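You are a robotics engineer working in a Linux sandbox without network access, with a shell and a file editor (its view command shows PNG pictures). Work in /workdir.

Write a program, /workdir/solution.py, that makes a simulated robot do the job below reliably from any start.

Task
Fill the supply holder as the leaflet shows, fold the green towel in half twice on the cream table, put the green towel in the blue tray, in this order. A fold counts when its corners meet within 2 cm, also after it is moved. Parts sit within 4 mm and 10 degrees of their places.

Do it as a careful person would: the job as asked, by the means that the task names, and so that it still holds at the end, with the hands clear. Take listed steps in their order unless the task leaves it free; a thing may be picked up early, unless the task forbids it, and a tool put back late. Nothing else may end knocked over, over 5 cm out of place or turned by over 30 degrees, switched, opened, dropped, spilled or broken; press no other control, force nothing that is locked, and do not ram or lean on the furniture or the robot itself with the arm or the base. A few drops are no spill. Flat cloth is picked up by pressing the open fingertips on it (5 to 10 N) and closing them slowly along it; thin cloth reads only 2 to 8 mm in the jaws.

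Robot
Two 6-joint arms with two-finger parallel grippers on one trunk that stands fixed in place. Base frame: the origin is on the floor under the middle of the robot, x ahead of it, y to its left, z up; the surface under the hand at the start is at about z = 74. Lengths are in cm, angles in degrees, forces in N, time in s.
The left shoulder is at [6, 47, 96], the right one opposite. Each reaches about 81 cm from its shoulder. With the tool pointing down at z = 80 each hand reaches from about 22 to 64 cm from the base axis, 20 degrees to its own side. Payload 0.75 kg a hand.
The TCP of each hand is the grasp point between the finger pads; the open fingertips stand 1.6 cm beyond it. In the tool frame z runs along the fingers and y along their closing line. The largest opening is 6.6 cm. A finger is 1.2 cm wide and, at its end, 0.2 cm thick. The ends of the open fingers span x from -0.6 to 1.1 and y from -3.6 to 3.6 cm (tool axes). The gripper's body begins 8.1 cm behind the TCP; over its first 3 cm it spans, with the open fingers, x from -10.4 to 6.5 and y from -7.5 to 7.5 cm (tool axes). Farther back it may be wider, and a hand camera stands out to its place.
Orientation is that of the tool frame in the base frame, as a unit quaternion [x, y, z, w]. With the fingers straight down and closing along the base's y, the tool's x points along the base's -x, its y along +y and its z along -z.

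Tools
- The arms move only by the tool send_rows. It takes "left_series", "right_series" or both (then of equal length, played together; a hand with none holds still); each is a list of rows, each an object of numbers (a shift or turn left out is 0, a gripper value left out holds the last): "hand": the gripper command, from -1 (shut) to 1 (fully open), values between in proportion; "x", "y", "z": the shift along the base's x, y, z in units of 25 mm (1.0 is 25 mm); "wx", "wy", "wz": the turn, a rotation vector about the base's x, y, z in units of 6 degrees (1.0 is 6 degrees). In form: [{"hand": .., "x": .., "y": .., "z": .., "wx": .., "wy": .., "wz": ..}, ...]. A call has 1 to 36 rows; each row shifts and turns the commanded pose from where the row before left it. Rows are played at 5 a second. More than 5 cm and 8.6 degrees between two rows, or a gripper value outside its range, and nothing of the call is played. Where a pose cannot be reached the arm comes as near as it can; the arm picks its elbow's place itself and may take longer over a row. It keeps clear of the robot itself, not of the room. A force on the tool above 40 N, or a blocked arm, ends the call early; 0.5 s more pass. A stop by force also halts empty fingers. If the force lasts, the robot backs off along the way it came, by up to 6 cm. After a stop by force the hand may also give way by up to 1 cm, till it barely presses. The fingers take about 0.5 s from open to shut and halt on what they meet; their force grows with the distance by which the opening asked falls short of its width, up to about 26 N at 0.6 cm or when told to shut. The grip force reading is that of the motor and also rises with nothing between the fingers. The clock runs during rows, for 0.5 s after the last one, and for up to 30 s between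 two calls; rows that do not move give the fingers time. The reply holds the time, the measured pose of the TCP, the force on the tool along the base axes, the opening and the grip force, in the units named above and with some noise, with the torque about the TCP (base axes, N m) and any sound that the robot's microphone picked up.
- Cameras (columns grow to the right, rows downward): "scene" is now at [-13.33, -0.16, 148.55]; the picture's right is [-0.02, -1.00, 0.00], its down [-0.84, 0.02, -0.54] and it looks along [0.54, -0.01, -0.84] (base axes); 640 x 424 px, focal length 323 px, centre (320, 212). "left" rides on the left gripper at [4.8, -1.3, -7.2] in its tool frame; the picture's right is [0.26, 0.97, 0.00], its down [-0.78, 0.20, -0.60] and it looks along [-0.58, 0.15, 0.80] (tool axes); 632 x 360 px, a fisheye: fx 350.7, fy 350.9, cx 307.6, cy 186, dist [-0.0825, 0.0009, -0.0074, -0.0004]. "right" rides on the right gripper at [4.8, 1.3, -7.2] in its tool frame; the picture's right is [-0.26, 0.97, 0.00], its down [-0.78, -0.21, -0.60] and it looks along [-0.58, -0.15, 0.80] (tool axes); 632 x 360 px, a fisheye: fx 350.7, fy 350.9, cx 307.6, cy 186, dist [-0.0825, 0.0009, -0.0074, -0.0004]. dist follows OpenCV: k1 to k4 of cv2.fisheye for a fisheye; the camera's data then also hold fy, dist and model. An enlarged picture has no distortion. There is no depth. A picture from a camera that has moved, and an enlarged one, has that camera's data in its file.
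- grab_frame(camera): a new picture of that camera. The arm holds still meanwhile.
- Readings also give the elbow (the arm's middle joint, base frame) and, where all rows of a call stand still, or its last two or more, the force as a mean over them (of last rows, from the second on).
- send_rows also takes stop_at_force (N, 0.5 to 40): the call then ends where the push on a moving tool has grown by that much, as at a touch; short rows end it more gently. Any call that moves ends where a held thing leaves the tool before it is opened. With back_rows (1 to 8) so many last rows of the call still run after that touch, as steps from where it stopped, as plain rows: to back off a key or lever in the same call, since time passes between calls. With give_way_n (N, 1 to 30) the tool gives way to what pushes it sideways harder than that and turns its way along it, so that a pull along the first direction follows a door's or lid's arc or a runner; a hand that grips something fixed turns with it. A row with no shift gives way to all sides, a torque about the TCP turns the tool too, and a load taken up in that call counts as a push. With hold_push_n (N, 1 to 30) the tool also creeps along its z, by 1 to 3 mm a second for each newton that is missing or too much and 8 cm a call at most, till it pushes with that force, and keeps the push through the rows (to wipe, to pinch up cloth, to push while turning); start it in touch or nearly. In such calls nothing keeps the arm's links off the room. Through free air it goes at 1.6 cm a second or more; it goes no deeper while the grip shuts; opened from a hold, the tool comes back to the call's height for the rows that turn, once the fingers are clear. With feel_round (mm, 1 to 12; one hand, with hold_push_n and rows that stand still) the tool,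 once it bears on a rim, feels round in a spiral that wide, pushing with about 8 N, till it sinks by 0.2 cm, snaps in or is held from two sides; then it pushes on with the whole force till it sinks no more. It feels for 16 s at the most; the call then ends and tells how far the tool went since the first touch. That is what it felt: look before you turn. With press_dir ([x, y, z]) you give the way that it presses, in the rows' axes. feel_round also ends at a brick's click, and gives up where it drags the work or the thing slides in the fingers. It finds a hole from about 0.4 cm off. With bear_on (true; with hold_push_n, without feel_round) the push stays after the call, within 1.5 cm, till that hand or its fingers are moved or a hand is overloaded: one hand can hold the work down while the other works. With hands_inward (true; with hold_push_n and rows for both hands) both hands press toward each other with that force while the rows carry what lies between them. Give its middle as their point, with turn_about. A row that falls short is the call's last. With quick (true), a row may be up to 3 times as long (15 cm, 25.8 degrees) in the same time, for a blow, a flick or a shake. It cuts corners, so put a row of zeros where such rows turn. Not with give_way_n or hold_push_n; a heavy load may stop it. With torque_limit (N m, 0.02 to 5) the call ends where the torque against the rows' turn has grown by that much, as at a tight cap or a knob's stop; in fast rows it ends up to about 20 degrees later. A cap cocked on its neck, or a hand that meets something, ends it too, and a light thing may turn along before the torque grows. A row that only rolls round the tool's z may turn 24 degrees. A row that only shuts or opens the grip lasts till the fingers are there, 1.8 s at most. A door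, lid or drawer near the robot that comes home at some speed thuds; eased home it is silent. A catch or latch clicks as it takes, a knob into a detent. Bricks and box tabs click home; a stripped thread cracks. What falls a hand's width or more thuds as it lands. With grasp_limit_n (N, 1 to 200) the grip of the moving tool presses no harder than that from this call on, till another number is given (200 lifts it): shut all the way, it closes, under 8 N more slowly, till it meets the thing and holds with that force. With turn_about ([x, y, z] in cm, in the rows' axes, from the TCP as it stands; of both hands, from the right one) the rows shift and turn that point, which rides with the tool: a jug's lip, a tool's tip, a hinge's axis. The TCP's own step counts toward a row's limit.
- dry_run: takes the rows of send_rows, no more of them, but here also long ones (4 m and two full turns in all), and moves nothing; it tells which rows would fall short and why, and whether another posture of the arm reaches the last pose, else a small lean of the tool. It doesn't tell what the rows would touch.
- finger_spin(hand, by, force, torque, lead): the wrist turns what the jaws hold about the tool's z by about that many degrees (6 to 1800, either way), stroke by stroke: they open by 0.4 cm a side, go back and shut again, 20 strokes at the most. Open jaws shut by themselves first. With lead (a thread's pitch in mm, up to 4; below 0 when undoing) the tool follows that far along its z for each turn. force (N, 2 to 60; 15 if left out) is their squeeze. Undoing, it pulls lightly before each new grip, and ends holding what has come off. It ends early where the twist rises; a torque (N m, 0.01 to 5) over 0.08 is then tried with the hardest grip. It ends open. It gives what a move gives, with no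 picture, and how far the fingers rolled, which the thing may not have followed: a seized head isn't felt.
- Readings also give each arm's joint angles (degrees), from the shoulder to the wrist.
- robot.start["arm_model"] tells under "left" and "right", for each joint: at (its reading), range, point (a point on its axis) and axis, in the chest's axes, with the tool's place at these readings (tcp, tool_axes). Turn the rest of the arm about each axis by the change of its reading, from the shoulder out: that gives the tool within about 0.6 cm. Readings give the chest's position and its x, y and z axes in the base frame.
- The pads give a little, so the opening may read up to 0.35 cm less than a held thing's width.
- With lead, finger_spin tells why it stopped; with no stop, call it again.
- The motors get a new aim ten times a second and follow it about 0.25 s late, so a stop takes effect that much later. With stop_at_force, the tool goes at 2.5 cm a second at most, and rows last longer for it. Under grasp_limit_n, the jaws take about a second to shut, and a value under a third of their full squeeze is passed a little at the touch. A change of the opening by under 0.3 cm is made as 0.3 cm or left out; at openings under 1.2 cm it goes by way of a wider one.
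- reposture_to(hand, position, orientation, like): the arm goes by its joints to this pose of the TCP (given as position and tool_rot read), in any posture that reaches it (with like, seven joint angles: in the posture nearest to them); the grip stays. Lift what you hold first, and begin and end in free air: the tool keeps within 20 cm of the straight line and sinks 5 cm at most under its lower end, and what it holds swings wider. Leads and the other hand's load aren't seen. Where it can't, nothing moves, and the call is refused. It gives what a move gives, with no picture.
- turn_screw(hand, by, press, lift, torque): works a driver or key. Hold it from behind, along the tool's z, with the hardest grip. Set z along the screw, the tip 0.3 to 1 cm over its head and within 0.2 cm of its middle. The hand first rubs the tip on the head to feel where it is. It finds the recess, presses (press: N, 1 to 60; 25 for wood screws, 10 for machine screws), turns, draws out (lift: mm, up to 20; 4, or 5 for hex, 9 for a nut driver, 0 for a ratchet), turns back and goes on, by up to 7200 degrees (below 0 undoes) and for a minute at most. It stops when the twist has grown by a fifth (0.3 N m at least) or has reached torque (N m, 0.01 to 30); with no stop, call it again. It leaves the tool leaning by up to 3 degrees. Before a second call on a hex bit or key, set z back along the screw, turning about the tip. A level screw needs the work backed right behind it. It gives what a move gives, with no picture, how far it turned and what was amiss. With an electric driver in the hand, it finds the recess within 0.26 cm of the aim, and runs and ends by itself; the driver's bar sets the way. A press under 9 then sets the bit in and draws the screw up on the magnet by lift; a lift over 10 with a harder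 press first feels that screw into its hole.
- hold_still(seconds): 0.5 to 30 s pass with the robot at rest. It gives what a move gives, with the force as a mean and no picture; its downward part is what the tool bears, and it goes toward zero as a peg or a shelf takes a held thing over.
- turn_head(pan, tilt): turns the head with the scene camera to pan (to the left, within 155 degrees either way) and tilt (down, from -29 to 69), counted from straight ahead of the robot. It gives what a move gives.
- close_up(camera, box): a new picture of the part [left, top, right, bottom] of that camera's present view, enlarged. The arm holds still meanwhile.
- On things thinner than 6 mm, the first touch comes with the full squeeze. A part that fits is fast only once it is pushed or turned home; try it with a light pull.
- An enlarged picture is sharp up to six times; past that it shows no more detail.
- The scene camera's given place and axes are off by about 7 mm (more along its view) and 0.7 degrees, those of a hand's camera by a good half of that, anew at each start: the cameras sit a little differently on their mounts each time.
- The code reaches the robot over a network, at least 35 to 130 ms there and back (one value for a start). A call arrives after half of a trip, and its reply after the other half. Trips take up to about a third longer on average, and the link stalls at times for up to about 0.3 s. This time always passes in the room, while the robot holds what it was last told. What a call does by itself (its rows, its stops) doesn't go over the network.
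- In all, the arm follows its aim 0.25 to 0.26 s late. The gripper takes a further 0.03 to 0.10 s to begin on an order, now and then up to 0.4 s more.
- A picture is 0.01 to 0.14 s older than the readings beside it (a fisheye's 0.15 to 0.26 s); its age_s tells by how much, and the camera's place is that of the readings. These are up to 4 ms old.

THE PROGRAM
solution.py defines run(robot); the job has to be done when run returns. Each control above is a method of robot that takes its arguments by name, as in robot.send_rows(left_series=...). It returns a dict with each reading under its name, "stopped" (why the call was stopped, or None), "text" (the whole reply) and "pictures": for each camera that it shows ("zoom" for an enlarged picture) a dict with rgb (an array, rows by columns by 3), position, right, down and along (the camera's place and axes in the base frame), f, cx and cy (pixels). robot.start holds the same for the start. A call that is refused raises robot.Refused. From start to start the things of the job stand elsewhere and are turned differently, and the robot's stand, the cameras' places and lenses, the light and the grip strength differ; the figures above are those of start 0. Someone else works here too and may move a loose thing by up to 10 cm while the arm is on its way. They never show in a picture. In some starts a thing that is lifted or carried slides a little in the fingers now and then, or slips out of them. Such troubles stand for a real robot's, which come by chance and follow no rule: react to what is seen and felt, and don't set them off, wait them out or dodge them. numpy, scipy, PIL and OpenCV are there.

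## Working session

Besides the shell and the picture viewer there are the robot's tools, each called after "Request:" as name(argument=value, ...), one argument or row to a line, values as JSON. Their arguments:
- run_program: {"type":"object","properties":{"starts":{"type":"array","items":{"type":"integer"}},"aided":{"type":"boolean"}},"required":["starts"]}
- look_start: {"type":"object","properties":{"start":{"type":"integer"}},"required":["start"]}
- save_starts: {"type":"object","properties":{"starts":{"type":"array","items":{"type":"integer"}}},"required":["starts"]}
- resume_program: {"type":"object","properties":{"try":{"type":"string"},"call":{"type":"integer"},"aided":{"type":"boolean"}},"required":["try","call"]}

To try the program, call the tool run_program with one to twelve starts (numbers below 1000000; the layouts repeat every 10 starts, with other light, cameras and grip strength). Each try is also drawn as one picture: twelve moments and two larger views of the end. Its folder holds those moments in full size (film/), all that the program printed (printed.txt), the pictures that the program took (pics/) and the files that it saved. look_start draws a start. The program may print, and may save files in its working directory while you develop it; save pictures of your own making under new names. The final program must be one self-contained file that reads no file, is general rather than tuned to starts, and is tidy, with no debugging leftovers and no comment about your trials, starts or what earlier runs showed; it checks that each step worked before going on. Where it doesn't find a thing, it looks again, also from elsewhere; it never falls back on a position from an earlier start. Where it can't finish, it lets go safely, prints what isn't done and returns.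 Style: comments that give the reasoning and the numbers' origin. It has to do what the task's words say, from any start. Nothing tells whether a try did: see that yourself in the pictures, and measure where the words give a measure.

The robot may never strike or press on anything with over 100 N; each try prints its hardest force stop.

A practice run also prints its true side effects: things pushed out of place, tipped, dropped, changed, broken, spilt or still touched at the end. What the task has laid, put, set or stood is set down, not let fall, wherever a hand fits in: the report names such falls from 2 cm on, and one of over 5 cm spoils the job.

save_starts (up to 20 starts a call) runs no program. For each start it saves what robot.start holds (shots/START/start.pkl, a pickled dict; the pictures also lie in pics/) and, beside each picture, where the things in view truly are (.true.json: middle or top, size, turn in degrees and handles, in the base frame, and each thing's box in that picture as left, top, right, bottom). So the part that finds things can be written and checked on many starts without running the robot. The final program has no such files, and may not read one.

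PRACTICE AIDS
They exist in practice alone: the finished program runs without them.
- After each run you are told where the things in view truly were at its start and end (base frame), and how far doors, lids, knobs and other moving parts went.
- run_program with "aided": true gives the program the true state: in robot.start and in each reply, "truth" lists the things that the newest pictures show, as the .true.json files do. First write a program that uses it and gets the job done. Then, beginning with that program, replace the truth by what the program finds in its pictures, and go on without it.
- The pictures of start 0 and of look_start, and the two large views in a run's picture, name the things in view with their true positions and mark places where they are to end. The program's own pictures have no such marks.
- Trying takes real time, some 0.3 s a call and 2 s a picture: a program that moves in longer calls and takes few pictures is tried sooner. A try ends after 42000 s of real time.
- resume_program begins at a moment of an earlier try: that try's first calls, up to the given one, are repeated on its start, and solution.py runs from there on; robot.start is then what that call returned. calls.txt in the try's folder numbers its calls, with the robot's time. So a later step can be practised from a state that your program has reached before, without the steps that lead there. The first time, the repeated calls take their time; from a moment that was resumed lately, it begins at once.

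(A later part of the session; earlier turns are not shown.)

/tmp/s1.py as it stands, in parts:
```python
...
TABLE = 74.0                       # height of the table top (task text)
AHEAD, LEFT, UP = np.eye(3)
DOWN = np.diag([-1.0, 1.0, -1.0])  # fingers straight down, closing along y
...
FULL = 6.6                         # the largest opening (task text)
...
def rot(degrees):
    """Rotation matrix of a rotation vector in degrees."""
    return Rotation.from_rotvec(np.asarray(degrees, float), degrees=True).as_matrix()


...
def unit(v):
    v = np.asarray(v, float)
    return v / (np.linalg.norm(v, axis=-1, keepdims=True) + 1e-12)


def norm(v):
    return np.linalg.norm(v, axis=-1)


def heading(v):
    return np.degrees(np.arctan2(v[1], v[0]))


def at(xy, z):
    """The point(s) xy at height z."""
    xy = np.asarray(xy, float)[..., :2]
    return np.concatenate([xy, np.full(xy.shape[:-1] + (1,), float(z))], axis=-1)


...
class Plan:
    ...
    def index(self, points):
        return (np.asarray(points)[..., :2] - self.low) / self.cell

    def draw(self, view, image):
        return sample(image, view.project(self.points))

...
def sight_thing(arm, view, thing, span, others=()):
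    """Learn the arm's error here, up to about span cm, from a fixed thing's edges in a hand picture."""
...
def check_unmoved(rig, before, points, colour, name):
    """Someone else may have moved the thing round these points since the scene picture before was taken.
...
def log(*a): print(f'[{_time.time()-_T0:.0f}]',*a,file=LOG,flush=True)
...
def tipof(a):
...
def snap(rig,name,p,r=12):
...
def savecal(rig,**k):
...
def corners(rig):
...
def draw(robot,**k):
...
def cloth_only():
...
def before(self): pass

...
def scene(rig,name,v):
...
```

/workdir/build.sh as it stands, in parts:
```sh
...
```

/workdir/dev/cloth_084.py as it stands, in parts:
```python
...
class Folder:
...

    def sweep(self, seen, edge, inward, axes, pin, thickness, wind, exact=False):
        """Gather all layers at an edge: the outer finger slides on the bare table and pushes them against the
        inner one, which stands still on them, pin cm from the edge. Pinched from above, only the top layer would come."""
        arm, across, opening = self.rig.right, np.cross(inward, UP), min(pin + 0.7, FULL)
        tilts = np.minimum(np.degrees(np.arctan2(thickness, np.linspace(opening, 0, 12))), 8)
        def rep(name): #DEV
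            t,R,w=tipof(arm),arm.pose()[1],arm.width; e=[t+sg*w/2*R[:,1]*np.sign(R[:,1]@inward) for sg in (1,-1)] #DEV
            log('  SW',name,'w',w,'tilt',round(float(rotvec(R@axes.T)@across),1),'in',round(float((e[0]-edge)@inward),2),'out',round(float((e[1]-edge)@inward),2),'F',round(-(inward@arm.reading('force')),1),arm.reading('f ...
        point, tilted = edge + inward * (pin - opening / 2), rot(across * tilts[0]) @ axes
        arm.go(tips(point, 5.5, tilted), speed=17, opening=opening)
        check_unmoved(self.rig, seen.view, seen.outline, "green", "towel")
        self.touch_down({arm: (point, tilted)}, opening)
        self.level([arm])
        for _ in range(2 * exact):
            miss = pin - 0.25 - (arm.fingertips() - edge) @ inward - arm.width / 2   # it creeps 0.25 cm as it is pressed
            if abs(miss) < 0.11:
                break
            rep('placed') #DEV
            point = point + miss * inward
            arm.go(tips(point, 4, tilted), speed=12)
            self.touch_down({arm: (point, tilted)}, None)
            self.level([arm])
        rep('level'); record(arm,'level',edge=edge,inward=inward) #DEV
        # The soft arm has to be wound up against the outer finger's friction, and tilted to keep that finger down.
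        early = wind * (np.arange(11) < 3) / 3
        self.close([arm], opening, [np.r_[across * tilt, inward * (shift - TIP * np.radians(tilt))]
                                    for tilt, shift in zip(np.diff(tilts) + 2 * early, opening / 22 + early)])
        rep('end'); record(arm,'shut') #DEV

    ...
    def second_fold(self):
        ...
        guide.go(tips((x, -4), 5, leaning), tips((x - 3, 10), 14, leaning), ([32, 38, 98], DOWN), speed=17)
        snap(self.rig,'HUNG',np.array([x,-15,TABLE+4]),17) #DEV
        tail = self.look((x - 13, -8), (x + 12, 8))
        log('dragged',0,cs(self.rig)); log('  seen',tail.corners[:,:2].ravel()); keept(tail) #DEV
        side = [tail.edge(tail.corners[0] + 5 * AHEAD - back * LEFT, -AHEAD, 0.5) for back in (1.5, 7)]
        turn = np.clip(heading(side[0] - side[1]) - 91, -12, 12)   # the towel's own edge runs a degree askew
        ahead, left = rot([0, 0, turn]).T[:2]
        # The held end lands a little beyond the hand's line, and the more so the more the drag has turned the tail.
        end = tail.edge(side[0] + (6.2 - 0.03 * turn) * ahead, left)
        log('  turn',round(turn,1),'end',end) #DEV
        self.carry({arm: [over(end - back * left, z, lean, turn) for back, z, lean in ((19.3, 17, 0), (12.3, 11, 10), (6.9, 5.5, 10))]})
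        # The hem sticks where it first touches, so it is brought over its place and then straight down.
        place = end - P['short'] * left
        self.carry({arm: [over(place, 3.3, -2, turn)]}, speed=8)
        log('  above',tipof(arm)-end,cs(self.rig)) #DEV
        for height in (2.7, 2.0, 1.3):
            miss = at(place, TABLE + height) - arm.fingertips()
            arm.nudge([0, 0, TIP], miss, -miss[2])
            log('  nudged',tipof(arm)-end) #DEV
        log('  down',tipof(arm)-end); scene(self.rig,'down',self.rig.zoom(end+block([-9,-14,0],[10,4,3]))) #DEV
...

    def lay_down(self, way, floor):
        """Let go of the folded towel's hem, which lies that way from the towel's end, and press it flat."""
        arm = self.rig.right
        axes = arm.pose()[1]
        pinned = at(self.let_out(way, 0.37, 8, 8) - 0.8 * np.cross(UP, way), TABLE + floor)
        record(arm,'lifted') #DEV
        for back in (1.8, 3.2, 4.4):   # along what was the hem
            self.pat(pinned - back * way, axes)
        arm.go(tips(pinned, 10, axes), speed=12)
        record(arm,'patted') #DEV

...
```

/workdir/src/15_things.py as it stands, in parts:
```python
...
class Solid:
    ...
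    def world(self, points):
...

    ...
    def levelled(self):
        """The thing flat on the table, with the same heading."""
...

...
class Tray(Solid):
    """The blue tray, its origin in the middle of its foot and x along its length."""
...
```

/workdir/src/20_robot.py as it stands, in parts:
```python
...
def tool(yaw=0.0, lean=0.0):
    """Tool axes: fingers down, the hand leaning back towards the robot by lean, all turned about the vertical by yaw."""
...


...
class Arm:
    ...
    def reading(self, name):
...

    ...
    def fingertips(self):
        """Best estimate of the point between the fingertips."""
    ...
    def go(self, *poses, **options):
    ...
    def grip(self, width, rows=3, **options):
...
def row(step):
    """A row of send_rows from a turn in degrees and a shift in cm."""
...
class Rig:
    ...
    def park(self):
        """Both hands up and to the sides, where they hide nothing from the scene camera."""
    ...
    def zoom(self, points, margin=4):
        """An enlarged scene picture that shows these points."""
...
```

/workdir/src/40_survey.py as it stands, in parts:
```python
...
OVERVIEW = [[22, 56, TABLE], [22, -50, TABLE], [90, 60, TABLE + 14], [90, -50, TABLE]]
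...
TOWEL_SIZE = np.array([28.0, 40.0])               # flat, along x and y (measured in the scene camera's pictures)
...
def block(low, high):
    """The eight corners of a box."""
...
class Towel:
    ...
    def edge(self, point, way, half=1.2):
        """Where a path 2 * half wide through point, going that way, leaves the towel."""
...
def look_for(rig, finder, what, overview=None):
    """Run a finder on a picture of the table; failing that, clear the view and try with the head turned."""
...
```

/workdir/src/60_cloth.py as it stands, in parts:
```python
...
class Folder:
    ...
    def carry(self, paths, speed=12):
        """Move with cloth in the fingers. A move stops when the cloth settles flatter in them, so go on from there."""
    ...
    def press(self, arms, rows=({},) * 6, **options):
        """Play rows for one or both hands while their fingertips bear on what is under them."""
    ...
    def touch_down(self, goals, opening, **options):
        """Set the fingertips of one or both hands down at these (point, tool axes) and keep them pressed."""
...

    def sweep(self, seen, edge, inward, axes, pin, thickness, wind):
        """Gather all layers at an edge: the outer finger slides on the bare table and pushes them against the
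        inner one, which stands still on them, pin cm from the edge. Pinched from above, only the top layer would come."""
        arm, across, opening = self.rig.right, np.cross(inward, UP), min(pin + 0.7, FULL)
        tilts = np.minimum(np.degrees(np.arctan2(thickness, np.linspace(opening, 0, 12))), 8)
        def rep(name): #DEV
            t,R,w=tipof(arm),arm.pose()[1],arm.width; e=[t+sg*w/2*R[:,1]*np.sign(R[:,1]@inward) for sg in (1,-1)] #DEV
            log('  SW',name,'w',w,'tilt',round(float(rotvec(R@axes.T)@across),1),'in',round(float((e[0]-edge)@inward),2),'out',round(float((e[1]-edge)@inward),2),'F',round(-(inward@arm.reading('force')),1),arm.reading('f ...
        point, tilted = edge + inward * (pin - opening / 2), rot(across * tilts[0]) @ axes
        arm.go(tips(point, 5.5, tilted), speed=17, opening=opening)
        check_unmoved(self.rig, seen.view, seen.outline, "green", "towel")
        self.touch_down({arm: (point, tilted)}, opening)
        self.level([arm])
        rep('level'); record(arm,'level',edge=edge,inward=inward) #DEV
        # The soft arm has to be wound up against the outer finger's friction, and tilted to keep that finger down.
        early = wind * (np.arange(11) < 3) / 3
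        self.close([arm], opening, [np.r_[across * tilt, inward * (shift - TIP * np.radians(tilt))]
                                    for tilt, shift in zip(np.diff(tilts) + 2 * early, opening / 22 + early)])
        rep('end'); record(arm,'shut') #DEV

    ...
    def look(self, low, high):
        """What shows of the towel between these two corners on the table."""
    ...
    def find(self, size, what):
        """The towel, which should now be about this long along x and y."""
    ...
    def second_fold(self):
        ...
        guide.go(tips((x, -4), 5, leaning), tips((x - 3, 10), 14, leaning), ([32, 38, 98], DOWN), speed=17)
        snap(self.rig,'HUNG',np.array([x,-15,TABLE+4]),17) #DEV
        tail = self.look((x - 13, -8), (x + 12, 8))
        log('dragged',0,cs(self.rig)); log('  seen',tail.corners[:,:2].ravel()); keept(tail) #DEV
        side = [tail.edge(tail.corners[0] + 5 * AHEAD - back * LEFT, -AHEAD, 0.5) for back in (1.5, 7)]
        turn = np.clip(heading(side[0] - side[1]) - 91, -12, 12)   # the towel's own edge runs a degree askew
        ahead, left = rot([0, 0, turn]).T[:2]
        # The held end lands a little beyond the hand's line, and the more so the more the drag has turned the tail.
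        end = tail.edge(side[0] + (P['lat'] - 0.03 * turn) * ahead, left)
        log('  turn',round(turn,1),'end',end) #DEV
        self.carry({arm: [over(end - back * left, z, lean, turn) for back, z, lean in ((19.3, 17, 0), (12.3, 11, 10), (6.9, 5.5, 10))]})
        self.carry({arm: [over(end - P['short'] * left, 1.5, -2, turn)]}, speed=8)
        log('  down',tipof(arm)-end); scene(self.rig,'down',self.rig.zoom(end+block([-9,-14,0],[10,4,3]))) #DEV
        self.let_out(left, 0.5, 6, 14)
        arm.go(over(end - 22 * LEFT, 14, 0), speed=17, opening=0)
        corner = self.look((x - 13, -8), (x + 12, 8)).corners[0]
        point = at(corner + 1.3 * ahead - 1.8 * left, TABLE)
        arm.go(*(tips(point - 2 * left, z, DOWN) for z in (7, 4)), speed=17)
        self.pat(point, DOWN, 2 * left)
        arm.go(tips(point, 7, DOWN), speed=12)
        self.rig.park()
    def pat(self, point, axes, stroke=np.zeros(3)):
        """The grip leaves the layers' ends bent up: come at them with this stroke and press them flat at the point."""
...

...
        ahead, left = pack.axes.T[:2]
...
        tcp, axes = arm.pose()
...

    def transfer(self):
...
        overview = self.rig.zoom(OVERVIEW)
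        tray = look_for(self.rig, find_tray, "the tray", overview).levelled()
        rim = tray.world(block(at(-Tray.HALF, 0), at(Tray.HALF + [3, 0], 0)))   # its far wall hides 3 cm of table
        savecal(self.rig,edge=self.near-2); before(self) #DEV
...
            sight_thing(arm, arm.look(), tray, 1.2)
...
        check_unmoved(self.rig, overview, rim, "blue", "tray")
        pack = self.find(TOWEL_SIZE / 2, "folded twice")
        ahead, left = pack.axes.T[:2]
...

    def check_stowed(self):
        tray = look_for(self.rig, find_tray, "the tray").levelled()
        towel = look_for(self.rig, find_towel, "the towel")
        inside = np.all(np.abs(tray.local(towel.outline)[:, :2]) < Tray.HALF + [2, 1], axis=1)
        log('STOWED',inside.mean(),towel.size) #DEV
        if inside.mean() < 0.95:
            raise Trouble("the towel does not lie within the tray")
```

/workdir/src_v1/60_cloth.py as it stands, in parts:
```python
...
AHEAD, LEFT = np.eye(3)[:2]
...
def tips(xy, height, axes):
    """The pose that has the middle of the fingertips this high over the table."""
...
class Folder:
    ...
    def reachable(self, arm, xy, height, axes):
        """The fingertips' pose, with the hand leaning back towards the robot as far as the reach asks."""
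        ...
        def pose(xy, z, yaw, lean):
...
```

```bash
cd /workdir; cp src/60_cloth.py dev/cloth_084.py
python3 - <<'EOF'
s=open('src/60_cloth.py').read()
a=s.index("    def lay_down(self"); b=s.index("    def check_stowed(self):")
new='''    def line_up(self, tray):
        """Slide the folded towel beside the tray and square to it. Pressed together, its layers move as one."""
        arm, pack = self.rig.right, self.find(TOWEL_SIZE / 2, "folded twice")
        ahead, left = pack.axes.T[:2]
        # 7 cm of bare table are left between them for the fingers, and for lifting the end over the wall.
        goal = tray.world([np.clip(tray.local(pack.middle)[0], -3, 3), Tray.HALF[1] + 6 + TOWEL_SIZE[1] / 4, 0]) + 2.5 * tray.axes[:, 1]
        spot = at(pack.middle + 2.5 * left, TABLE)   # clear of the second crease, which stands 2 cm high
        axes = arm.reachable(np.maximum(spot, goal), 0, tool(heading(ahead)))[1]
        arm.go(([32, -38, 98], DOWN), tips(spot, 7, axes), speed=17, opening=FULL)
        check_unmoved(self.rig, pack.view, pack.outline, "green", "towel")
        arm.go(tips(spot, 3.2, axes), speed=8)
        arm.go(tips(spot, 1.6, axes), speed=5)
        self.press([arm], hold_push_n=8, bear_on=True)
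        self.press([arm], hold_push_n=8, bear_on=True, give_way_n=3)
        rows = int(norm(goal - spot) / 0.6) + 3
        step = np.r_[0, 0, heading(tray.axes[:, 0]) - heading(ahead), goal - spot + 0.6 * unit(goal - spot)] / rows   # the soft arm trails by 0.6 cm
        self.press([arm], [row(step)] * rows + [{}], hold_push_n=8, bear_on=True)
        log('slid',tipof(arm)-goal,arm.reading('force'),self.rig.state['stopped']) #DEV
        tcp, axes = arm.pose()
        arm.go((tcp + 8 * UP, axes), ([32, -38, 98], DOWN), speed=17)

    def transfer(self):
        """Draw the folded towel over the tray's left wall by its closed end, so that nothing touches its corners."""
        arm, guide = self.arms[::-1]
        overview = self.rig.zoom(OVERVIEW)
        tray = look_for(self.rig, find_tray, "the tray", overview).levelled()
        rim = tray.world(block(at(-Tray.HALF, 0), at(Tray.HALF + [3, 0], 0)))   # its far wall hides 3 cm of table
        savecal(self.rig,edge=self.near-2); before(self) #DEV
        self.line_up(tray)
        square = tool(heading(tray.axes[:, 0]))
        for z in (15, 8):
            arm.go(arm.reachable(tray.world([-3, -4, 0]), z, square), speed=17)
            sight_thing(arm, arm.look(), tray, 1.2)
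        arm.go(arm.reachable(tray.world([-3, -4, 0]), 15, square), ([32, -42, 98], DOWN), speed=17)
        check_unmoved(self.rig, overview, rim, "blue", "tray")
        pack = self.find(TOWEL_SIZE / 2, "folded twice")
        ahead, left = pack.axes.T[:2]
        # Gathering the closed end would draw the top layer back, were its corner not held down meanwhile.
        spot = pack.corners[0] + 2.5 * ahead - 3.5 * left
        leaning = guide.reachable(spot, 0, rot([-20, 0, 0]) @ DOWN)[1]
        guide.go(([32, 38, 98], DOWN), tips(spot, 12, leaning), tips(spot, 5, leaning), speed=17, opening=0)
        self.touch_down({guide: (spot, leaning)}, None, hold_push_n=8)
        end = pack.edge(pack.middle + P['off'] * ahead, -left)
        self.sweep(pack, end, left, arm.reachable(end + 4 * left, 0, tool(heading(ahead)))[1], P['pin'], 0.5, P['wind'])
        guide.go(tips(spot, 5, leaning), tips(spot + 10 * LEFT, 14, leaning), ([32, 38, 98], DOWN), speed=17)
        snap(self.rig,'freed',pack.middle,15) #DEV
        along, start = tray.local(arm.fingertips())[:2]

        def over(y, z, lean):   # leaning towards the corners, the hand pays out the top layer, which the wall takes up
            return arm.reachable(tray.world([along, y, 0]), z, rot([-lean, 0, 0]) @ square)

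        z, lean = P['z'], P['lean']
        self.carry({arm: [over(start, 2.5, 12), over(start - 0.5, 4.5, 0.7 * lean), over(start - 2, z, lean), over(11, z + 0.5, lean)]}, speed=8)
        snap(self.rig,'lifted',tray.pos+20*LEFT,17) #DEV
        self.carry({arm: [over(1, z, lean)]}, speed=10)
        snap(self.rig,'mid',tray.pos+8*LEFT,17) #DEV
        self.carry({arm: [over(-8.3, z - 0.5, lean)]}, speed=10)
        snap(self.rig,'in',tray.pos,17) #DEV
        self.carry({arm: [over(-6.5, 3.5, 15)]}, speed=6)
        arm.grip(2.5)
        arm.go(over(-6.5, 13, 0), ([32, -50, 100], DOWN), speed=14)
        snap(self.rig,'dropped',tray.pos,15) #DEV
        pack = look_for(self.rig, find_towel, "the towel")
        point = at(pack.corners[0] + 1.5 * tray.axes[:, 0] - 2.3 * tray.axes[:, 1], TABLE + Tray.FLOOR)
        local = tray.local(point); log('  patpoint',local,tray.local(corners(self.rig)[2])) #DEV
        if np.all(np.abs(tray.local(point)[:2]) < Tray.HALF - 2.3):
            axes = arm.reachable(point, 1, square)[1]
            arm.go(tips(point - 1.5 * tray.axes[:, 1], 10, axes), speed=17, opening=0)
            self.pat(point, axes, 1.5 * tray.axes[:, 1])
            arm.go(tips(point, 12, axes), speed=15)
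        self.rig.park()
        scene(self.rig,'end',self.rig.zoom(tray.world(block([-14,-11,0],[14,11,4])))); snap(self.rig,'END',tray.pos,15) #DEV

'''
s=s[:a]+new+s[b:]
import re
s=re.sub(r"HOLD = 2.5.*\n","",s)
s=s.replace(", wind, exact=False):",", wind):")
a=s.index("        for _ in range(2 * exact):"); b=s.index("        rep('level')")
s=s[:a]+s[b:]
a=s.index("        # The hem sticks where"); b=s.index("        log('  down'")
s=s[:a]+"        self.carry({arm: [over(end - P['short'] * left, 1.5, -2, turn)]}, speed=8)\n"+s[b:]
s=s.replace("(6.2 - 0.03 * turn)","(P['lat'] - 0.03 * turn)")
open('src/60_cloth.py','w').write(s)
EOF
cat > dev/exp52.py <<'EOF'
_run=run
def run(robot):
    global P; cloth_only()
    P=draw(robot,short=[3.75],lat=[6.4],pin=[4.6,5.4],wind=[0.5],off=[-1.0,0.3],z=[6.5],lean=[35,48]); log('VAR',{k:P[k] for k in('pin','off','lean')})
    _run(robot)
EOF
cat > dev/t4.py <<'EOF'
import glob,re,sys,numpy as np
def C(l):
    m=re.search(r'\+(\[\[.*\]\]) max (\S+) top (\S+)(?: (\S+))?',l); return (np.array(eval(m.group(1))),m.group(2),m.group(3),m.group(4)) if m else None
f=lambda c:' '.join('%4.1f'%v for v in c)
for n in sys.argv[1:]:
  for d in sorted(glob.glob(f'runs/{n}_*')):
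    L=open(d+'/log.txt').read().split('\n'); g=lambda p,k=0:([l for l in L if p in l] or [''])[k]
    print(d[5:8],d[-3:],re.sub(r".*VAR |[{}' ]",'',g('VAR')),re.sub(r'.*w (\S+) tilt \S+ (in \S+).*',r'\2',g('SW level',-1)),re.sub(r'.*w (\S+) tilt \S+ in (\S+).*',r'>\2 w \1',g('SW end',-1)),*[re.sub(r'.*(SETBACK|TROUBLE)',r'\1',l)[:70] for l in L if 'SETBACK' in l or 'TROUBLE' in l])
    for name,l in [('fold',g('SEEN folded twice'))]+[(k,g('SNAP '+k,-1)) for k in(('freed','lifted','mid','in','dropped','END') if len(sys.argv)==2 else ('END',))]:
        s=C(l)
        if s and name in ('fold','freed','lifted','in','dropped','END'): print('   %-8s %s, %s, %s =%s'%(name,f(s[0][0]),f(s[0][1]),f(s[0][2][:2]),s[1]),s[3] if name!='fold' else '',s[2] if name=='END' else '')
EOF
./build.sh dev/exp52.py; python3 dev/mock.py | tail -3
```

```text
All done.
mock ok, calls 136
```

Request:
run_program(
  starts=[354,355,356,357,358,359,360,361,362,363,364,367],
  aided=true,
)

```text
start 354: the program ran to its end; ended at 244 s after 190 calls; force stops 0; side effects: none; picture: runs/085_start354/film.png
truly, at the start (base frame, cm): green wire spool middle [44.1, 29.9, 75.5], turned 84.0 degrees; red wire spool middle [34.8, 27.6, 75.5], turned 148.0 degrees; black wire spool middle [34.0, 43.8, 75.5], turned 72.0 degrees; glue bottle middle [42.9, 53.7, 77.9], turned -149.0 degrees; blue fuse jar middle [55.1, 51.4, 76.1], turned 86.0 degrees; yellow grease pot middle [30.4, 36.1, 75.6], turned 148.0 degrees; green towel middle [47.6, -1.1, 74.1], its own corners [[31.8, 18.6, 74.1], [34.8, -21.4, 74.1], [62.5, -20.4, 74.1], [59.5, 19.6, 74.1]], 100% lying open; cream table top [60.0, 1.5, 74.0], turned -90.0 degrees; towel tray top [45.0, -33.0, 74.4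], turned -90.0 degrees; blue tray middle [45.0, -33.0, 75.7], turned -90.0 degrees; leaflet middle [78.1, 20.8, 87.3], turned -93.0 degrees
truly, at the end (base frame, cm): green wire spool middle [44.1, 29.9, 75.5], turned 84.0 degrees; red wire spool middle [34.8, 27.6, 75.5], turned 148.0 degrees; black wire spool middle [34.0, 43.8, 75.5], turned 72.0 degrees; glue bottle middle [42.9, 53.7, 77.9], turned -149.0 degrees; blue fuse jar middle [55.1, 51.4, 76.1], turned 86.0 degrees; yellow grease pot middle [30.4, 36.1, 75.6], turned 148.0 degrees; green towel middle [41.9, -36.1, 75.7], its own corners [[35.1, -27.4, 74.7], [35.3, -27.9, 74.8], [34.8, -29.7, 75.0], [35.3, -28.1, 74.5]], 21% lying open; cream table top [60.0, 1.5, 74.0], turned -90.0 degrees; towel tray top [45.0, -33.0, 74.4], turned -90.0 degrees; blue tray middle [45.0, -33.0, 75.7], turned -90.0 degrees
Stopped: the towel does not lie within the tray. Not done: put it in the tray.

start 355: the program ran to its end; ended at 255 s after 191 calls; force stops 0; side effects: none; picture: runs/085_start355/film.png
truly, at the start (base frame, cm): green wire spool middle [48.8, 53.8, 75.5], turned -96.0 degrees; red wire spool middle [43.5, 30.4, 75.5], turned 112.0 degrees; black wire spool middle [36.6, 29.2, 75.5], turned -179.0 degrees; glue bottle middle [39.0, 47.2, 77.9], turned -130.0 degrees; blue fuse jar middle [27.7, 30.0, 76.1], turned -71.0 degrees; yellow grease pot middle [38.1, 39.0, 75.6], turned 31.0 degrees; green towel middle [50.7, 0.0, 74.1], its own corners [[35.8, 20.4, 74.1], [37.0, -19.7, 74.1], [64.7, -19.9, 74.1], [63.5, 20.2, 74.1]], 100% lying open; cream table top [60.0, 1.5, 74.0], turned -90.0 degrees; towel tray top [45.0, -33.0, 74.4], turned -90.0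 degrees
truly, at the end (base frame, cm): green wire spool middle [48.8, 53.8, 75.5], turned -96.0 degrees; red wire spool middle [43.5, 30.4, 75.5], turned 112.0 degrees; black wire spool middle [36.6, 29.2, 75.5], turned -179.0 degrees; glue bottle middle [39.0, 47.2, 77.9], turned -130.0 degrees; blue fuse jar middle [27.7, 30.0, 76.1], turned -71.0 degrees; yellow grease pot middle [38.1, 39.0, 75.6], turned 31.0 degrees; green towel middle [42.3, -36.0, 75.2], its own corners [[35.1, -27.0, 74.6], [36.0, -27.2, 74.8], [35.3, -28.9, 75.0], [35.2, -28.1, 74.5]], 22% lying open; cream table top [60.0, 1.5, 74.0], turned -90.0 degrees; towel tray top [45.0, -33.0, 74.4], turned -90.0 degrees; blue tray middle [45.0, -33.0, 75.7], turned -90.0 degrees
Stopped: the towel does not lie within the tray. Not done: put it in the tray.

start 356: the program ran to its end; ended at 240 s after 190 calls; force stops 0; side effects: none; picture: runs/085_start356/film.png
truly, at the start (base frame, cm): green wire spool middle [37.6, 50.0, 75.5], turned 9.0 degrees; red wire spool middle [33.7, 41.1, 75.5], turned 110.0 degrees; black wire spool middle [39.0, 30.3, 75.5], turned -22.0 degrees; glue bottle middle [30.3, 33.9, 77.9], turned 122.0 degrees; blue fuse jar middle [26.6, 51.7, 76.1], turned -160.0 degrees; yellow grease pot middle [26.2, 41.6, 75.6], turned 119.0 degrees; green towel middle [43.9, 1.6, 74.1], its own corners [[30.1, 22.7, 74.1], [29.3, -17.4, 74.1], [57.0, -19.0, 74.1], [57.8, 21.1, 74.1]], 100% lying open; cream table top [55.0, 1.5, 74.0], turned -90.0 degrees; towel tray top [40.0, -33.0, 74.4], turned -90.0 degrees; blue tray middle [40.0, -33.0, 75.7], turned -90.0 degrees
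truly, at the end (base frame, cm): green wire spool middle [37.6, 50.0, 75.5], turned 9.0 degrees; red wire spool middle [33.7, 41.1, 75.5], turned 110.0 degrees; black wire spool middle [39.0, 30.3, 75.5], turned -22.0 degrees; glue bottle middle [30.3, 33.9, 77.9], turned 122.0 degrees; blue fuse jar middle [26.6, 51.7, 76.1], turned -160.0 degrees; yellow grease pot middle [26.2, 41.6, 75.6], turned 119.0 degrees; green towel middle [42.8, -36.3, 75.5], its own corners [[37.6, -26.5, 74.5], [37.7, -26.9, 74.8], [37.1, -28.0, 75.6], [37.6, -28.1, 74.5]], 22% lying open; cream table top [55.0, 1.5, 74.0], turned -90.0 degrees; towel tray top [40.0, -33.0, 74.4], turned -90.0 degrees; blue tray middle [40.0, -33.0, 75.7], turned -90.0 degrees
Stopped: the towel does not lie within the tray. Not done: put it in the tray.

start 357: the program ran to its end; ended at 260 s after 193 calls; force stops 0; side effects: none; picture: runs/085_start357/film.png
truly, at the start (base frame, cm): green wire spool middle [46.6, 47.4, 75.5], turned 171.0 degrees; red wire spool middle [42.5, 29.0, 75.5], turned -100.0 degrees; black wire spool middle [51.5, 30.7, 75.5], turned -166.0 degrees; glue bottle middle [49.1, 37.0, 77.9], turned -175.0 degrees; blue fuse jar middle [42.7, 37.4, 76.1], turned 32.0 degrees; yellow grease pot middle [62.8, 51.9, 75.6], turned 32.0 degrees; green towel middle [52.9, -1.1, 74.1], its own corners [[37.3, 18.7, 74.1], [40.0, -21.3, 74.1], [67.6, -20.5, 74.1], [65.0, 19.5, 74.1]], 100% lying open; cream table top [70.0, 1.5, 74.0], turned -90.0 degrees; towel tray top [55.0, -33.0, 74.4], turned -90.0 degrees; blue tray middle [55.0, -33.0, 75.7], turned -90.0 degrees
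truly, at the end (base frame, cm): green wire spool middle [46.6, 47.4, 75.5], turned 171.0 degrees; red wire spool middle [42.5, 29.0, 75.5], turned -100.0 degrees; black wire spool middle [51.5, 30.7, 75.5], turned -166.0 degrees; glue bottle middle [49.1, 37.0, 77.9], turned -175.0 degrees; blue fuse jar middle [42.7, 37.4, 76.1], turned 32.0 degrees; yellow grease pot middle [62.8, 51.9, 75.6], turned 32.0 degrees; green towel middle [52.3, -36.5, 75.7], its own corners [[46.8, -26.7, 74.5], [46.7, -28.8, 75.0], [46.8, -28.7, 75.7], [46.7, -28.2, 74.5]], 21% lying open; cream table top [70.0, 1.5, 74.0], turned -90.0 degrees; towel tray top [55.0, -33.0, 74.4], turned -90.0 degrees
Stopped: the towel does not lie within the tray. Not done: put it in the tray.

start 358: the program ran to its end; ended at 248 s after 186 calls; force stops 0; side effects: none; picture: runs/085_start358/film.png
truly, at the start (base frame, cm): green wire spool middle [39.7, 51.2, 75.5], turned 84.0 degrees; red wire spool middle [38.2, 42.1, 75.5], turned 133.0 degrees; black wire spool middle [41.4, 32.9, 75.5], turned 86.0 degrees; glue bottle middle [31.3, 30.3, 77.9], turned 83.0 degrees; blue fuse jar middle [29.2, 47.0, 76.1], turned -40.0 degrees; yellow grease pot middle [50.6, 53.5, 75.6], turned 106.0 degrees; green towel middle [48.8, 1.0, 74.1], its own corners [[30.9, 18.8, 74.1], [38.3, -20.6, 74.1], [65.7, -16.5, 74.1], [58.3, 22.9, 74.1]], 100% lying open; cream table top [60.0, 1.5, 74.0], turned -90.0 degrees; towel tray top [45.0, -33.0, 74.4], turned -90.0 degrees; blue tray middle [45.0, -33.0, 75.7], turned -90.0 degrees; leaflet middle [74.4, 31.2, 87.3], turned -90.0 degrees
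truly, at the end (base frame, cm): green wire spool middle [39.7, 51.2, 75.5], turned 84.0 degrees; red wire spool middle [38.2, 42.1, 75.5], turned 133.0 degrees; black wire spool middle [41.4, 32.9, 75.5], turned 86.0 degrees; glue bottle middle [31.3, 30.3, 77.9], turned 83.0 degrees; blue fuse jar middle [29.2, 47.0, 76.1], turned -40.0 degrees; yellow grease pot middle [50.6, 53.5, 75.6], turned 106.0 degrees; green towel middle [42.7, -36.0, 75.2], its own corners [[35.5, -27.5, 74.6], [35.7, -28.2, 74.9], [35.4, -28.9, 75.2], [35.8, -28.4, 74.5]], 21% lying open; cream table top [60.0, 1.5, 74.0], turned -90.0 degrees; towel tray top [45.0, -33.0, 74.4], turned -90.0 degrees; blue tray middle [45.0, -33.0, 75.7], turned -90.0 degrees
All done.

start 359: the program ran to its end; ended at 245 s after 191 calls; force stops 0; side effects: none; picture: runs/085_start359/film.png
truly, at the start (base frame, cm): green wire spool middle [34.6, 45.2, 75.5], turned -155.0 degrees; red wire spool middle [45.6, 41.2, 75.5], turned 103.0 degrees; black wire spool middle [43.0, 30.3, 75.5], turned 171.0 degrees; glue bottle middle [30.0, 38.4, 77.9], turned 22.0 degrees; blue fuse jar middle [39.7, 55.8, 76.1], turned 141.0 degrees; yellow grease pot middle [34.4, 28.7, 75.6], turned -28.0 degrees; green towel middle [44.9, -0.4, 74.1], its own corners [[27.9, 18.3, 74.1], [33.4, -21.4, 74.1], [60.9, -18.7, 74.1], [55.5, 21.0, 74.1]], 100% lying open; cream table top [60.0, 1.5, 74.0], turned -90.0 degrees; towel tray top [45.0, -33.0, 74.4], turned -90.0 degrees
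truly, at the end (base frame, cm): green wire spool middle [34.6, 45.2, 75.5], turned -155.0 degrees; red wire spool middle [45.6, 41.2, 75.5], turned 103.0 degrees; black wire spool middle [43.0, 30.3, 75.5], turned 171.0 degrees; glue bottle middle [30.0, 38.4, 77.9], turned 22.0 degrees; blue fuse jar middle [39.7, 55.8, 76.1], turned 141.0 degrees; yellow grease pot middle [34.4, 28.7, 75.6], turned -28.0 degrees; green towel middle [43.0, -35.5, 75.2], its own corners [[36.7, -25.4, 74.6], [37.3, -26.1, 74.9], [36.7, -26.9, 75.7], [36.8, -26.6, 74.5]], 23% lying open; cream table top [60.0, 1.5, 74.0], turned -90.0 degrees; towel tray top [45.0, -33.0, 74.4], turned -90.0 degrees; blue tray middle [45.0, -33.0, 75.7], turned -90.0 degrees
Stopped: the towel does not lie within the tray. Not done: put it in the tray.

start 360: the program ran to its end; ended at 241 s after 187 calls; force stops 0; side effects: none; picture: runs/085_start360/film.png
truly, at the start (base frame, cm): green wire spool middle [43.4, 43.1, 75.5], turned -92.0 degrees; red wire spool middle [40.3, 54.5, 75.5], turned -176.0 degrees; black wire spool middle [36.3, 27.5, 75.5], turned -26.0 degrees; glue bottle middle [49.8, 50.3, 77.9], turned -51.0 degrees; blue fuse jar middle [36.3, 34.7, 76.1], turned -118.0 degrees; yellow grease pot middle [34.6, 42.6, 75.6], turned 12.0 degrees; green towel middle [42.1, 2.2, 74.1], its own corners [[26.1, 21.8, 74.1], [29.5, -18.2, 74.1], [57.2, -16.9, 74.1], [53.8, 23.0, 74.1]], 100% lying open; cream table top [60.0, 1.5, 74.0], turned -90.0 degrees; towel tray top [45.0, -33.0, 74.4], turned -90.0 degrees; leaflet middle [75.4, 29.7, 87.3], turned -102.0 degrees; blue tray middle [45.0, -33.0, 75.7], turned -90.0 degrees
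truly, at the end (base frame, cm): green wire spool middle [43.4, 43.1, 75.5], turned -92.0 degrees; red wire spool middle [40.3, 54.5, 75.5], turned -176.0 degrees; black wire spool middle [36.3, 27.5, 75.5], turned -26.0 degrees; glue bottle middle [49.8, 50.3, 77.9], turned -51.0 degrees; blue fuse jar middle [36.3, 34.7, 76.1], turned -118.0 degrees; yellow grease pot middle [34.6, 42.6, 75.6], turned 12.0 degrees; green towel middle [44.6, -36.5, 75.2], its own corners [[40.1, -27.1, 74.5], [40.1, -28.2, 74.9], [40.4, -28.3, 75.5], [39.8, -28.9, 74.5]], 20% lying open; cream table top [60.0, 1.5, 74.0], turned -90.0 degrees; towel tray top [45.0, -33.0, 74.4], turned -90.0 degrees; blue tray middle [45.0, -33.0, 75.7], turned -90.0 degrees
All done.

start 361: the program ran to its end; ended at 250 s after 192 calls; force stops 0; side effects: none; picture: runs/085_start361/film.png
truly, at the start (base frame, cm): green wire spool middle [42.2, 47.9, 75.5], turned -106.0 degrees; red wire spool middle [43.5, 39.5, 75.5], turned 169.0 degrees; black wire spool middle [41.1, 29.8, 75.5], turned 156.0 degrees; glue bottle middle [32.7, 34.9, 77.9], turned -107.0 degrees; blue fuse jar middle [29.2, 43.0, 76.1], turned 176.0 degrees; yellow grease pot middle [32.2, 53.2, 75.6], turned 138.0 degrees; green towel middle [50.4, 0.6, 74.1], its own corners [[35.0, 20.7, 74.1], [37.2, -19.4, 74.1], [64.9, -18.9, 74.1], [62.7, 21.1, 74.1]], 100% lying open; cream table top [60.0, 1.5, 74.0], turned -90.0 degrees; towel tray top [45.0, -33.0, 74.4], turned -90.0 degrees; blue tray middle [45.0, -33.0, 75.7], turned -90.0 degrees
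truly, at the end (base frame, cm): green wire spool middle [42.2, 47.9, 75.5], turned -106.0 degrees; red wire spool middle [43.5, 39.5, 75.5], turned 169.0 degrees; black wire spool middle [41.1, 29.8, 75.5], turned 156.0 degrees; glue bottle middle [32.7, 34.9, 77.9], turned -107.0 degrees; blue fuse jar middle [29.2, 43.0, 76.1], turned 176.0 degrees; yellow grease pot middle [32.2, 53.2, 75.6], turned 138.0 degrees; green towel middle [43.4, -35.9, 75.1], its own corners [[37.1, -27.4, 74.7], [37.6, -27.7, 74.9], [37.5, -27.7, 75.8], [37.2, -28.3, 74.5]], 20% lying open; cream table top [60.0, 1.5, 74.0], turned -90.0 degrees; towel tray top [45.0, -33.0, 74.4], turned -90.0 degrees; blue tray middle [45.0, -33.0, 75.7], turned -90.0 degrees
All done.

start 362: the program ran to its end; ended at 247 s after 192 calls; force stops 0; side effects: none; picture: runs/085_start362/film.png
truly, at the start (base frame, cm): green wire spool middle [55.9, 51.4, 75.5], turned 69.0 degrees; red wire spool middle [49.5, 28.3, 75.5], turned -66.0 degrees; black wire spool middle [38.4, 42.5, 75.5], turned -151.0 degrees; glue bottle middle [38.4, 33.8, 77.9], turned 65.0 degrees; blue fuse jar middle [33.7, 53.8, 76.1], turned 80.0 degrees; yellow grease pot middle [43.2, 53.1, 75.6], turned -28.0 degrees; green towel middle [51.9, 0.5, 74.1], its own corners [[34.6, 18.9, 74.1], [40.8, -20.8, 74.1], [68.3, -17.5, 74.1], [62.1, 22.1, 74.1]], 100% lying open; cream table top [65.0, 1.5, 74.0], turned -90.0 degrees; towel tray top [50.0, -33.0, 74.4], turned -90.0 degrees
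truly, at the end (base frame, cm): green wire spool middle [55.9, 51.4, 75.5], turned 69.0 degrees; red wire spool middle [49.5, 28.3, 75.5], turned -66.0 degrees; black wire spool middle [38.4, 42.5, 75.5], turned -151.0 degrees; glue bottle middle [38.4, 33.8, 77.9], turned 65.0 degrees; blue fuse jar middle [33.7, 53.8, 76.1], turned 80.0 degrees; yellow grease pot middle [43.2, 53.1, 75.6], turned -28.0 degrees; green towel middle [47.0, -36.2, 75.3], its own corners [[40.2, -27.2, 74.6], [40.3, -27.9, 74.9], [40.0, -29.1, 75.6], [40.3, -28.2, 74.5]], 21% lying open; cream table top [65.0, 1.5, 74.0], turned -90.0 degrees; towel tray top [50.0, -33.0, 74.4], turned -90.0 degrees; blue tray middle [50.0, -33.0, 75.7], turned -90.0 degrees
Stopped: the towel does not lie within the tray. Not done: put it in the tray.

start 363: the program ran to its end; ended at 241 s after 186 calls; force stops 0; side effects: none; picture: runs/085_start363/film.png
truly, at the start (base frame, cm): green wire spool middle [32.6, 54.3, 75.5], turned -175.0 degrees; red wire spool middle [37.7, 35.2, 75.5], turned -91.0 degrees; black wire spool middle [39.2, 27.8, 75.5], turned 89.0 degrees; glue bottle middle [47.2, 51.1, 77.9], turned -42.0 degrees; blue fuse jar middle [44.4, 42.1, 76.1], turned -132.0 degrees; yellow grease pot middle [30.3, 42.2, 75.6], turned -99.0 degrees; green towel middle [46.2, -1.3, 74.1], its own corners [[30.3, 18.3, 74.1], [33.5, -21.7, 74.1], [61.2, -20.5, 74.1], [58.0, 19.5, 74.1]], 100% lying open; cream table top [60.0, 1.5, 74.0], turned -90.0 degrees; towel tray top [45.0, -33.0, 74.4], turned -90.0 degrees; blue tray middle [45.0, -33.0, 75.7], turned -90.0 degrees
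truly, at the end (base frame, cm): green wire spool middle [32.6, 54.3, 75.5], turned -175.0 degrees; red wire spool middle [37.7, 35.2, 75.5], turned -91.0 degrees; black wire spool middle [39.2, 27.8, 75.5], turned 89.0 degrees; glue bottle middle [47.2, 51.1, 77.9], turned -42.0 degrees; blue fuse jar middle [44.4, 42.1, 76.1], turned -132.0 degrees; yellow grease pot middle [30.3, 42.2, 75.6], turned -99.0 degrees; green towel middle [43.2, -35.8, 75.3], its own corners [[37.3, -26.6, 74.6], [36.8, -26.9, 74.8], [36.7, -27.1, 75.4], [37.2, -28.0, 74.5]], 22% lying open; cream table top [60.0, 1.5, 74.0], turned -90.0 degrees; towel tray top [45.1, -33.9, 74.4], turned -89.0 degrees; blue tray middle [45.1, -33.9, 75.7], turned -89.0 degrees
All done.

start 364: the program ran to its end; ended at 259 s after 190 calls; force stops 0; side effects: none; picture: runs/085_start364/film.png
truly, at the start (base frame, cm): green wire spool middle [44.1, 29.9, 75.5], turned 84.0 degrees; red wire spool middle [34.8, 27.6, 75.5], turned 148.0 degrees; black wire spool middle [34.0, 43.8, 75.5], turned 72.0 degrees; glue bottle middle [42.9, 53.7, 77.9], turned -149.0 degrees; blue fuse jar middle [55.1, 51.4, 76.1], turned 86.0 degrees; yellow grease pot middle [30.4, 36.1, 75.6], turned 148.0 degrees; green towel middle [47.6, -1.1, 74.1], its own corners [[31.8, 18.6, 74.1], [34.8, -21.4, 74.1], [62.5, -20.3, 74.1], [59.5, 19.7, 74.1]], 100% lying open; cream table top [60.0, 1.5, 74.0], turned -90.0 degrees; towel tray top [45.0, -33.0, 74.4], turned -90.0 degrees; blue tray middle [45.0, -33.0, 75.7], turned -90.0 degrees
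truly, at the end (base frame, cm): green wire spool middle [44.1, 29.9, 75.5], turned 84.0 degrees; red wire spool middle [34.8, 27.6, 75.5], turned 148.0 degrees; black wire spool middle [34.0, 43.8, 75.5], turned 72.0 degrees; glue bottle middle [42.9, 53.7, 77.9], turned -149.0 degrees; blue fuse jar middle [55.1, 51.4, 76.1], turned 86.0 degrees; yellow grease pot middle [30.4, 36.1, 75.6], turned 148.0 degrees; green towel middle [43.2, -36.3, 75.6], its own corners [[37.4, -26.9, 74.7], [37.0, -28.9, 74.9], [36.9, -28.8, 75.6], [37.5, -27.4, 74.5]], 21% lying open; cream table top [60.0, 1.5, 74.0], turned -90.0 degrees; towel tray top [45.0, -33.0, 74.4], turned -90.0 degrees; blue tray middle [45.0, -33.0, 75.7], turned -90.0 degrees
Stopped: the towel does not lie within the tray. Not done: put it in the tray.

start 367: the program ran to its end; ended at 245 s after 187 calls; force stops 0; side effects: none; picture: runs/085_start367/film.png
truly, at the start (base frame, cm): green wire spool middle [46.6, 47.4, 75.5], turned 171.0 degrees; red wire spool middle [42.5, 29.0, 75.5], turned -100.0 degrees; black wire spool middle [51.5, 30.7, 75.5], turned -166.0 degrees; glue bottle middle [49.1, 37.0, 77.9], turned -175.0 degrees; blue fuse jar middle [42.7, 37.4, 76.1], turned 32.0 degrees; yellow grease pot middle [62.8, 51.9, 75.6], turned 32.0 degrees; green towel middle [52.9, -1.1, 74.1], its own corners [[37.3, 18.7, 74.1], [40.0, -21.3, 74.1], [67.6, -20.5, 74.1], [65.0, 19.5, 74.1]], 100% lying open; cream table top [70.0, 1.5, 74.0], turned -90.0 degrees; towel tray top [55.0, -33.0, 74.4], turned -90.0 degrees; blue tray middle [55.0, -33.0, 75.7], turned -90.0 degrees
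truly, at the end (base frame, cm): green wire spool middle [46.6, 47.4, 75.5], turned 171.0 degrees; red wire spool middle [42.5, 29.0, 75.5], turned -100.0 degrees; black wire spool middle [51.5, 30.7, 75.5], turned -166.0 degrees; glue bottle middle [49.1, 37.0, 77.9], turned -175.0 degrees; blue fuse jar middle [42.7, 37.4, 76.1], turned 32.0 degrees; yellow grease pot middle [62.8, 51.9, 75.6], turned 32.0 degrees; green towel middle [51.9, -38.2, 75.0], its own corners [[45.9, -30.3, 78.4], [46.6, -30.3, 78.4], [46.2, -30.6, 77.2], [46.0, -30.3, 76.3]], 25% lying open; cream table top [70.0, 1.5, 74.0], turned -90.0 degrees; towel tray top [55.6, -39.0, 74.4], turned -85.0 degrees
All done.
```

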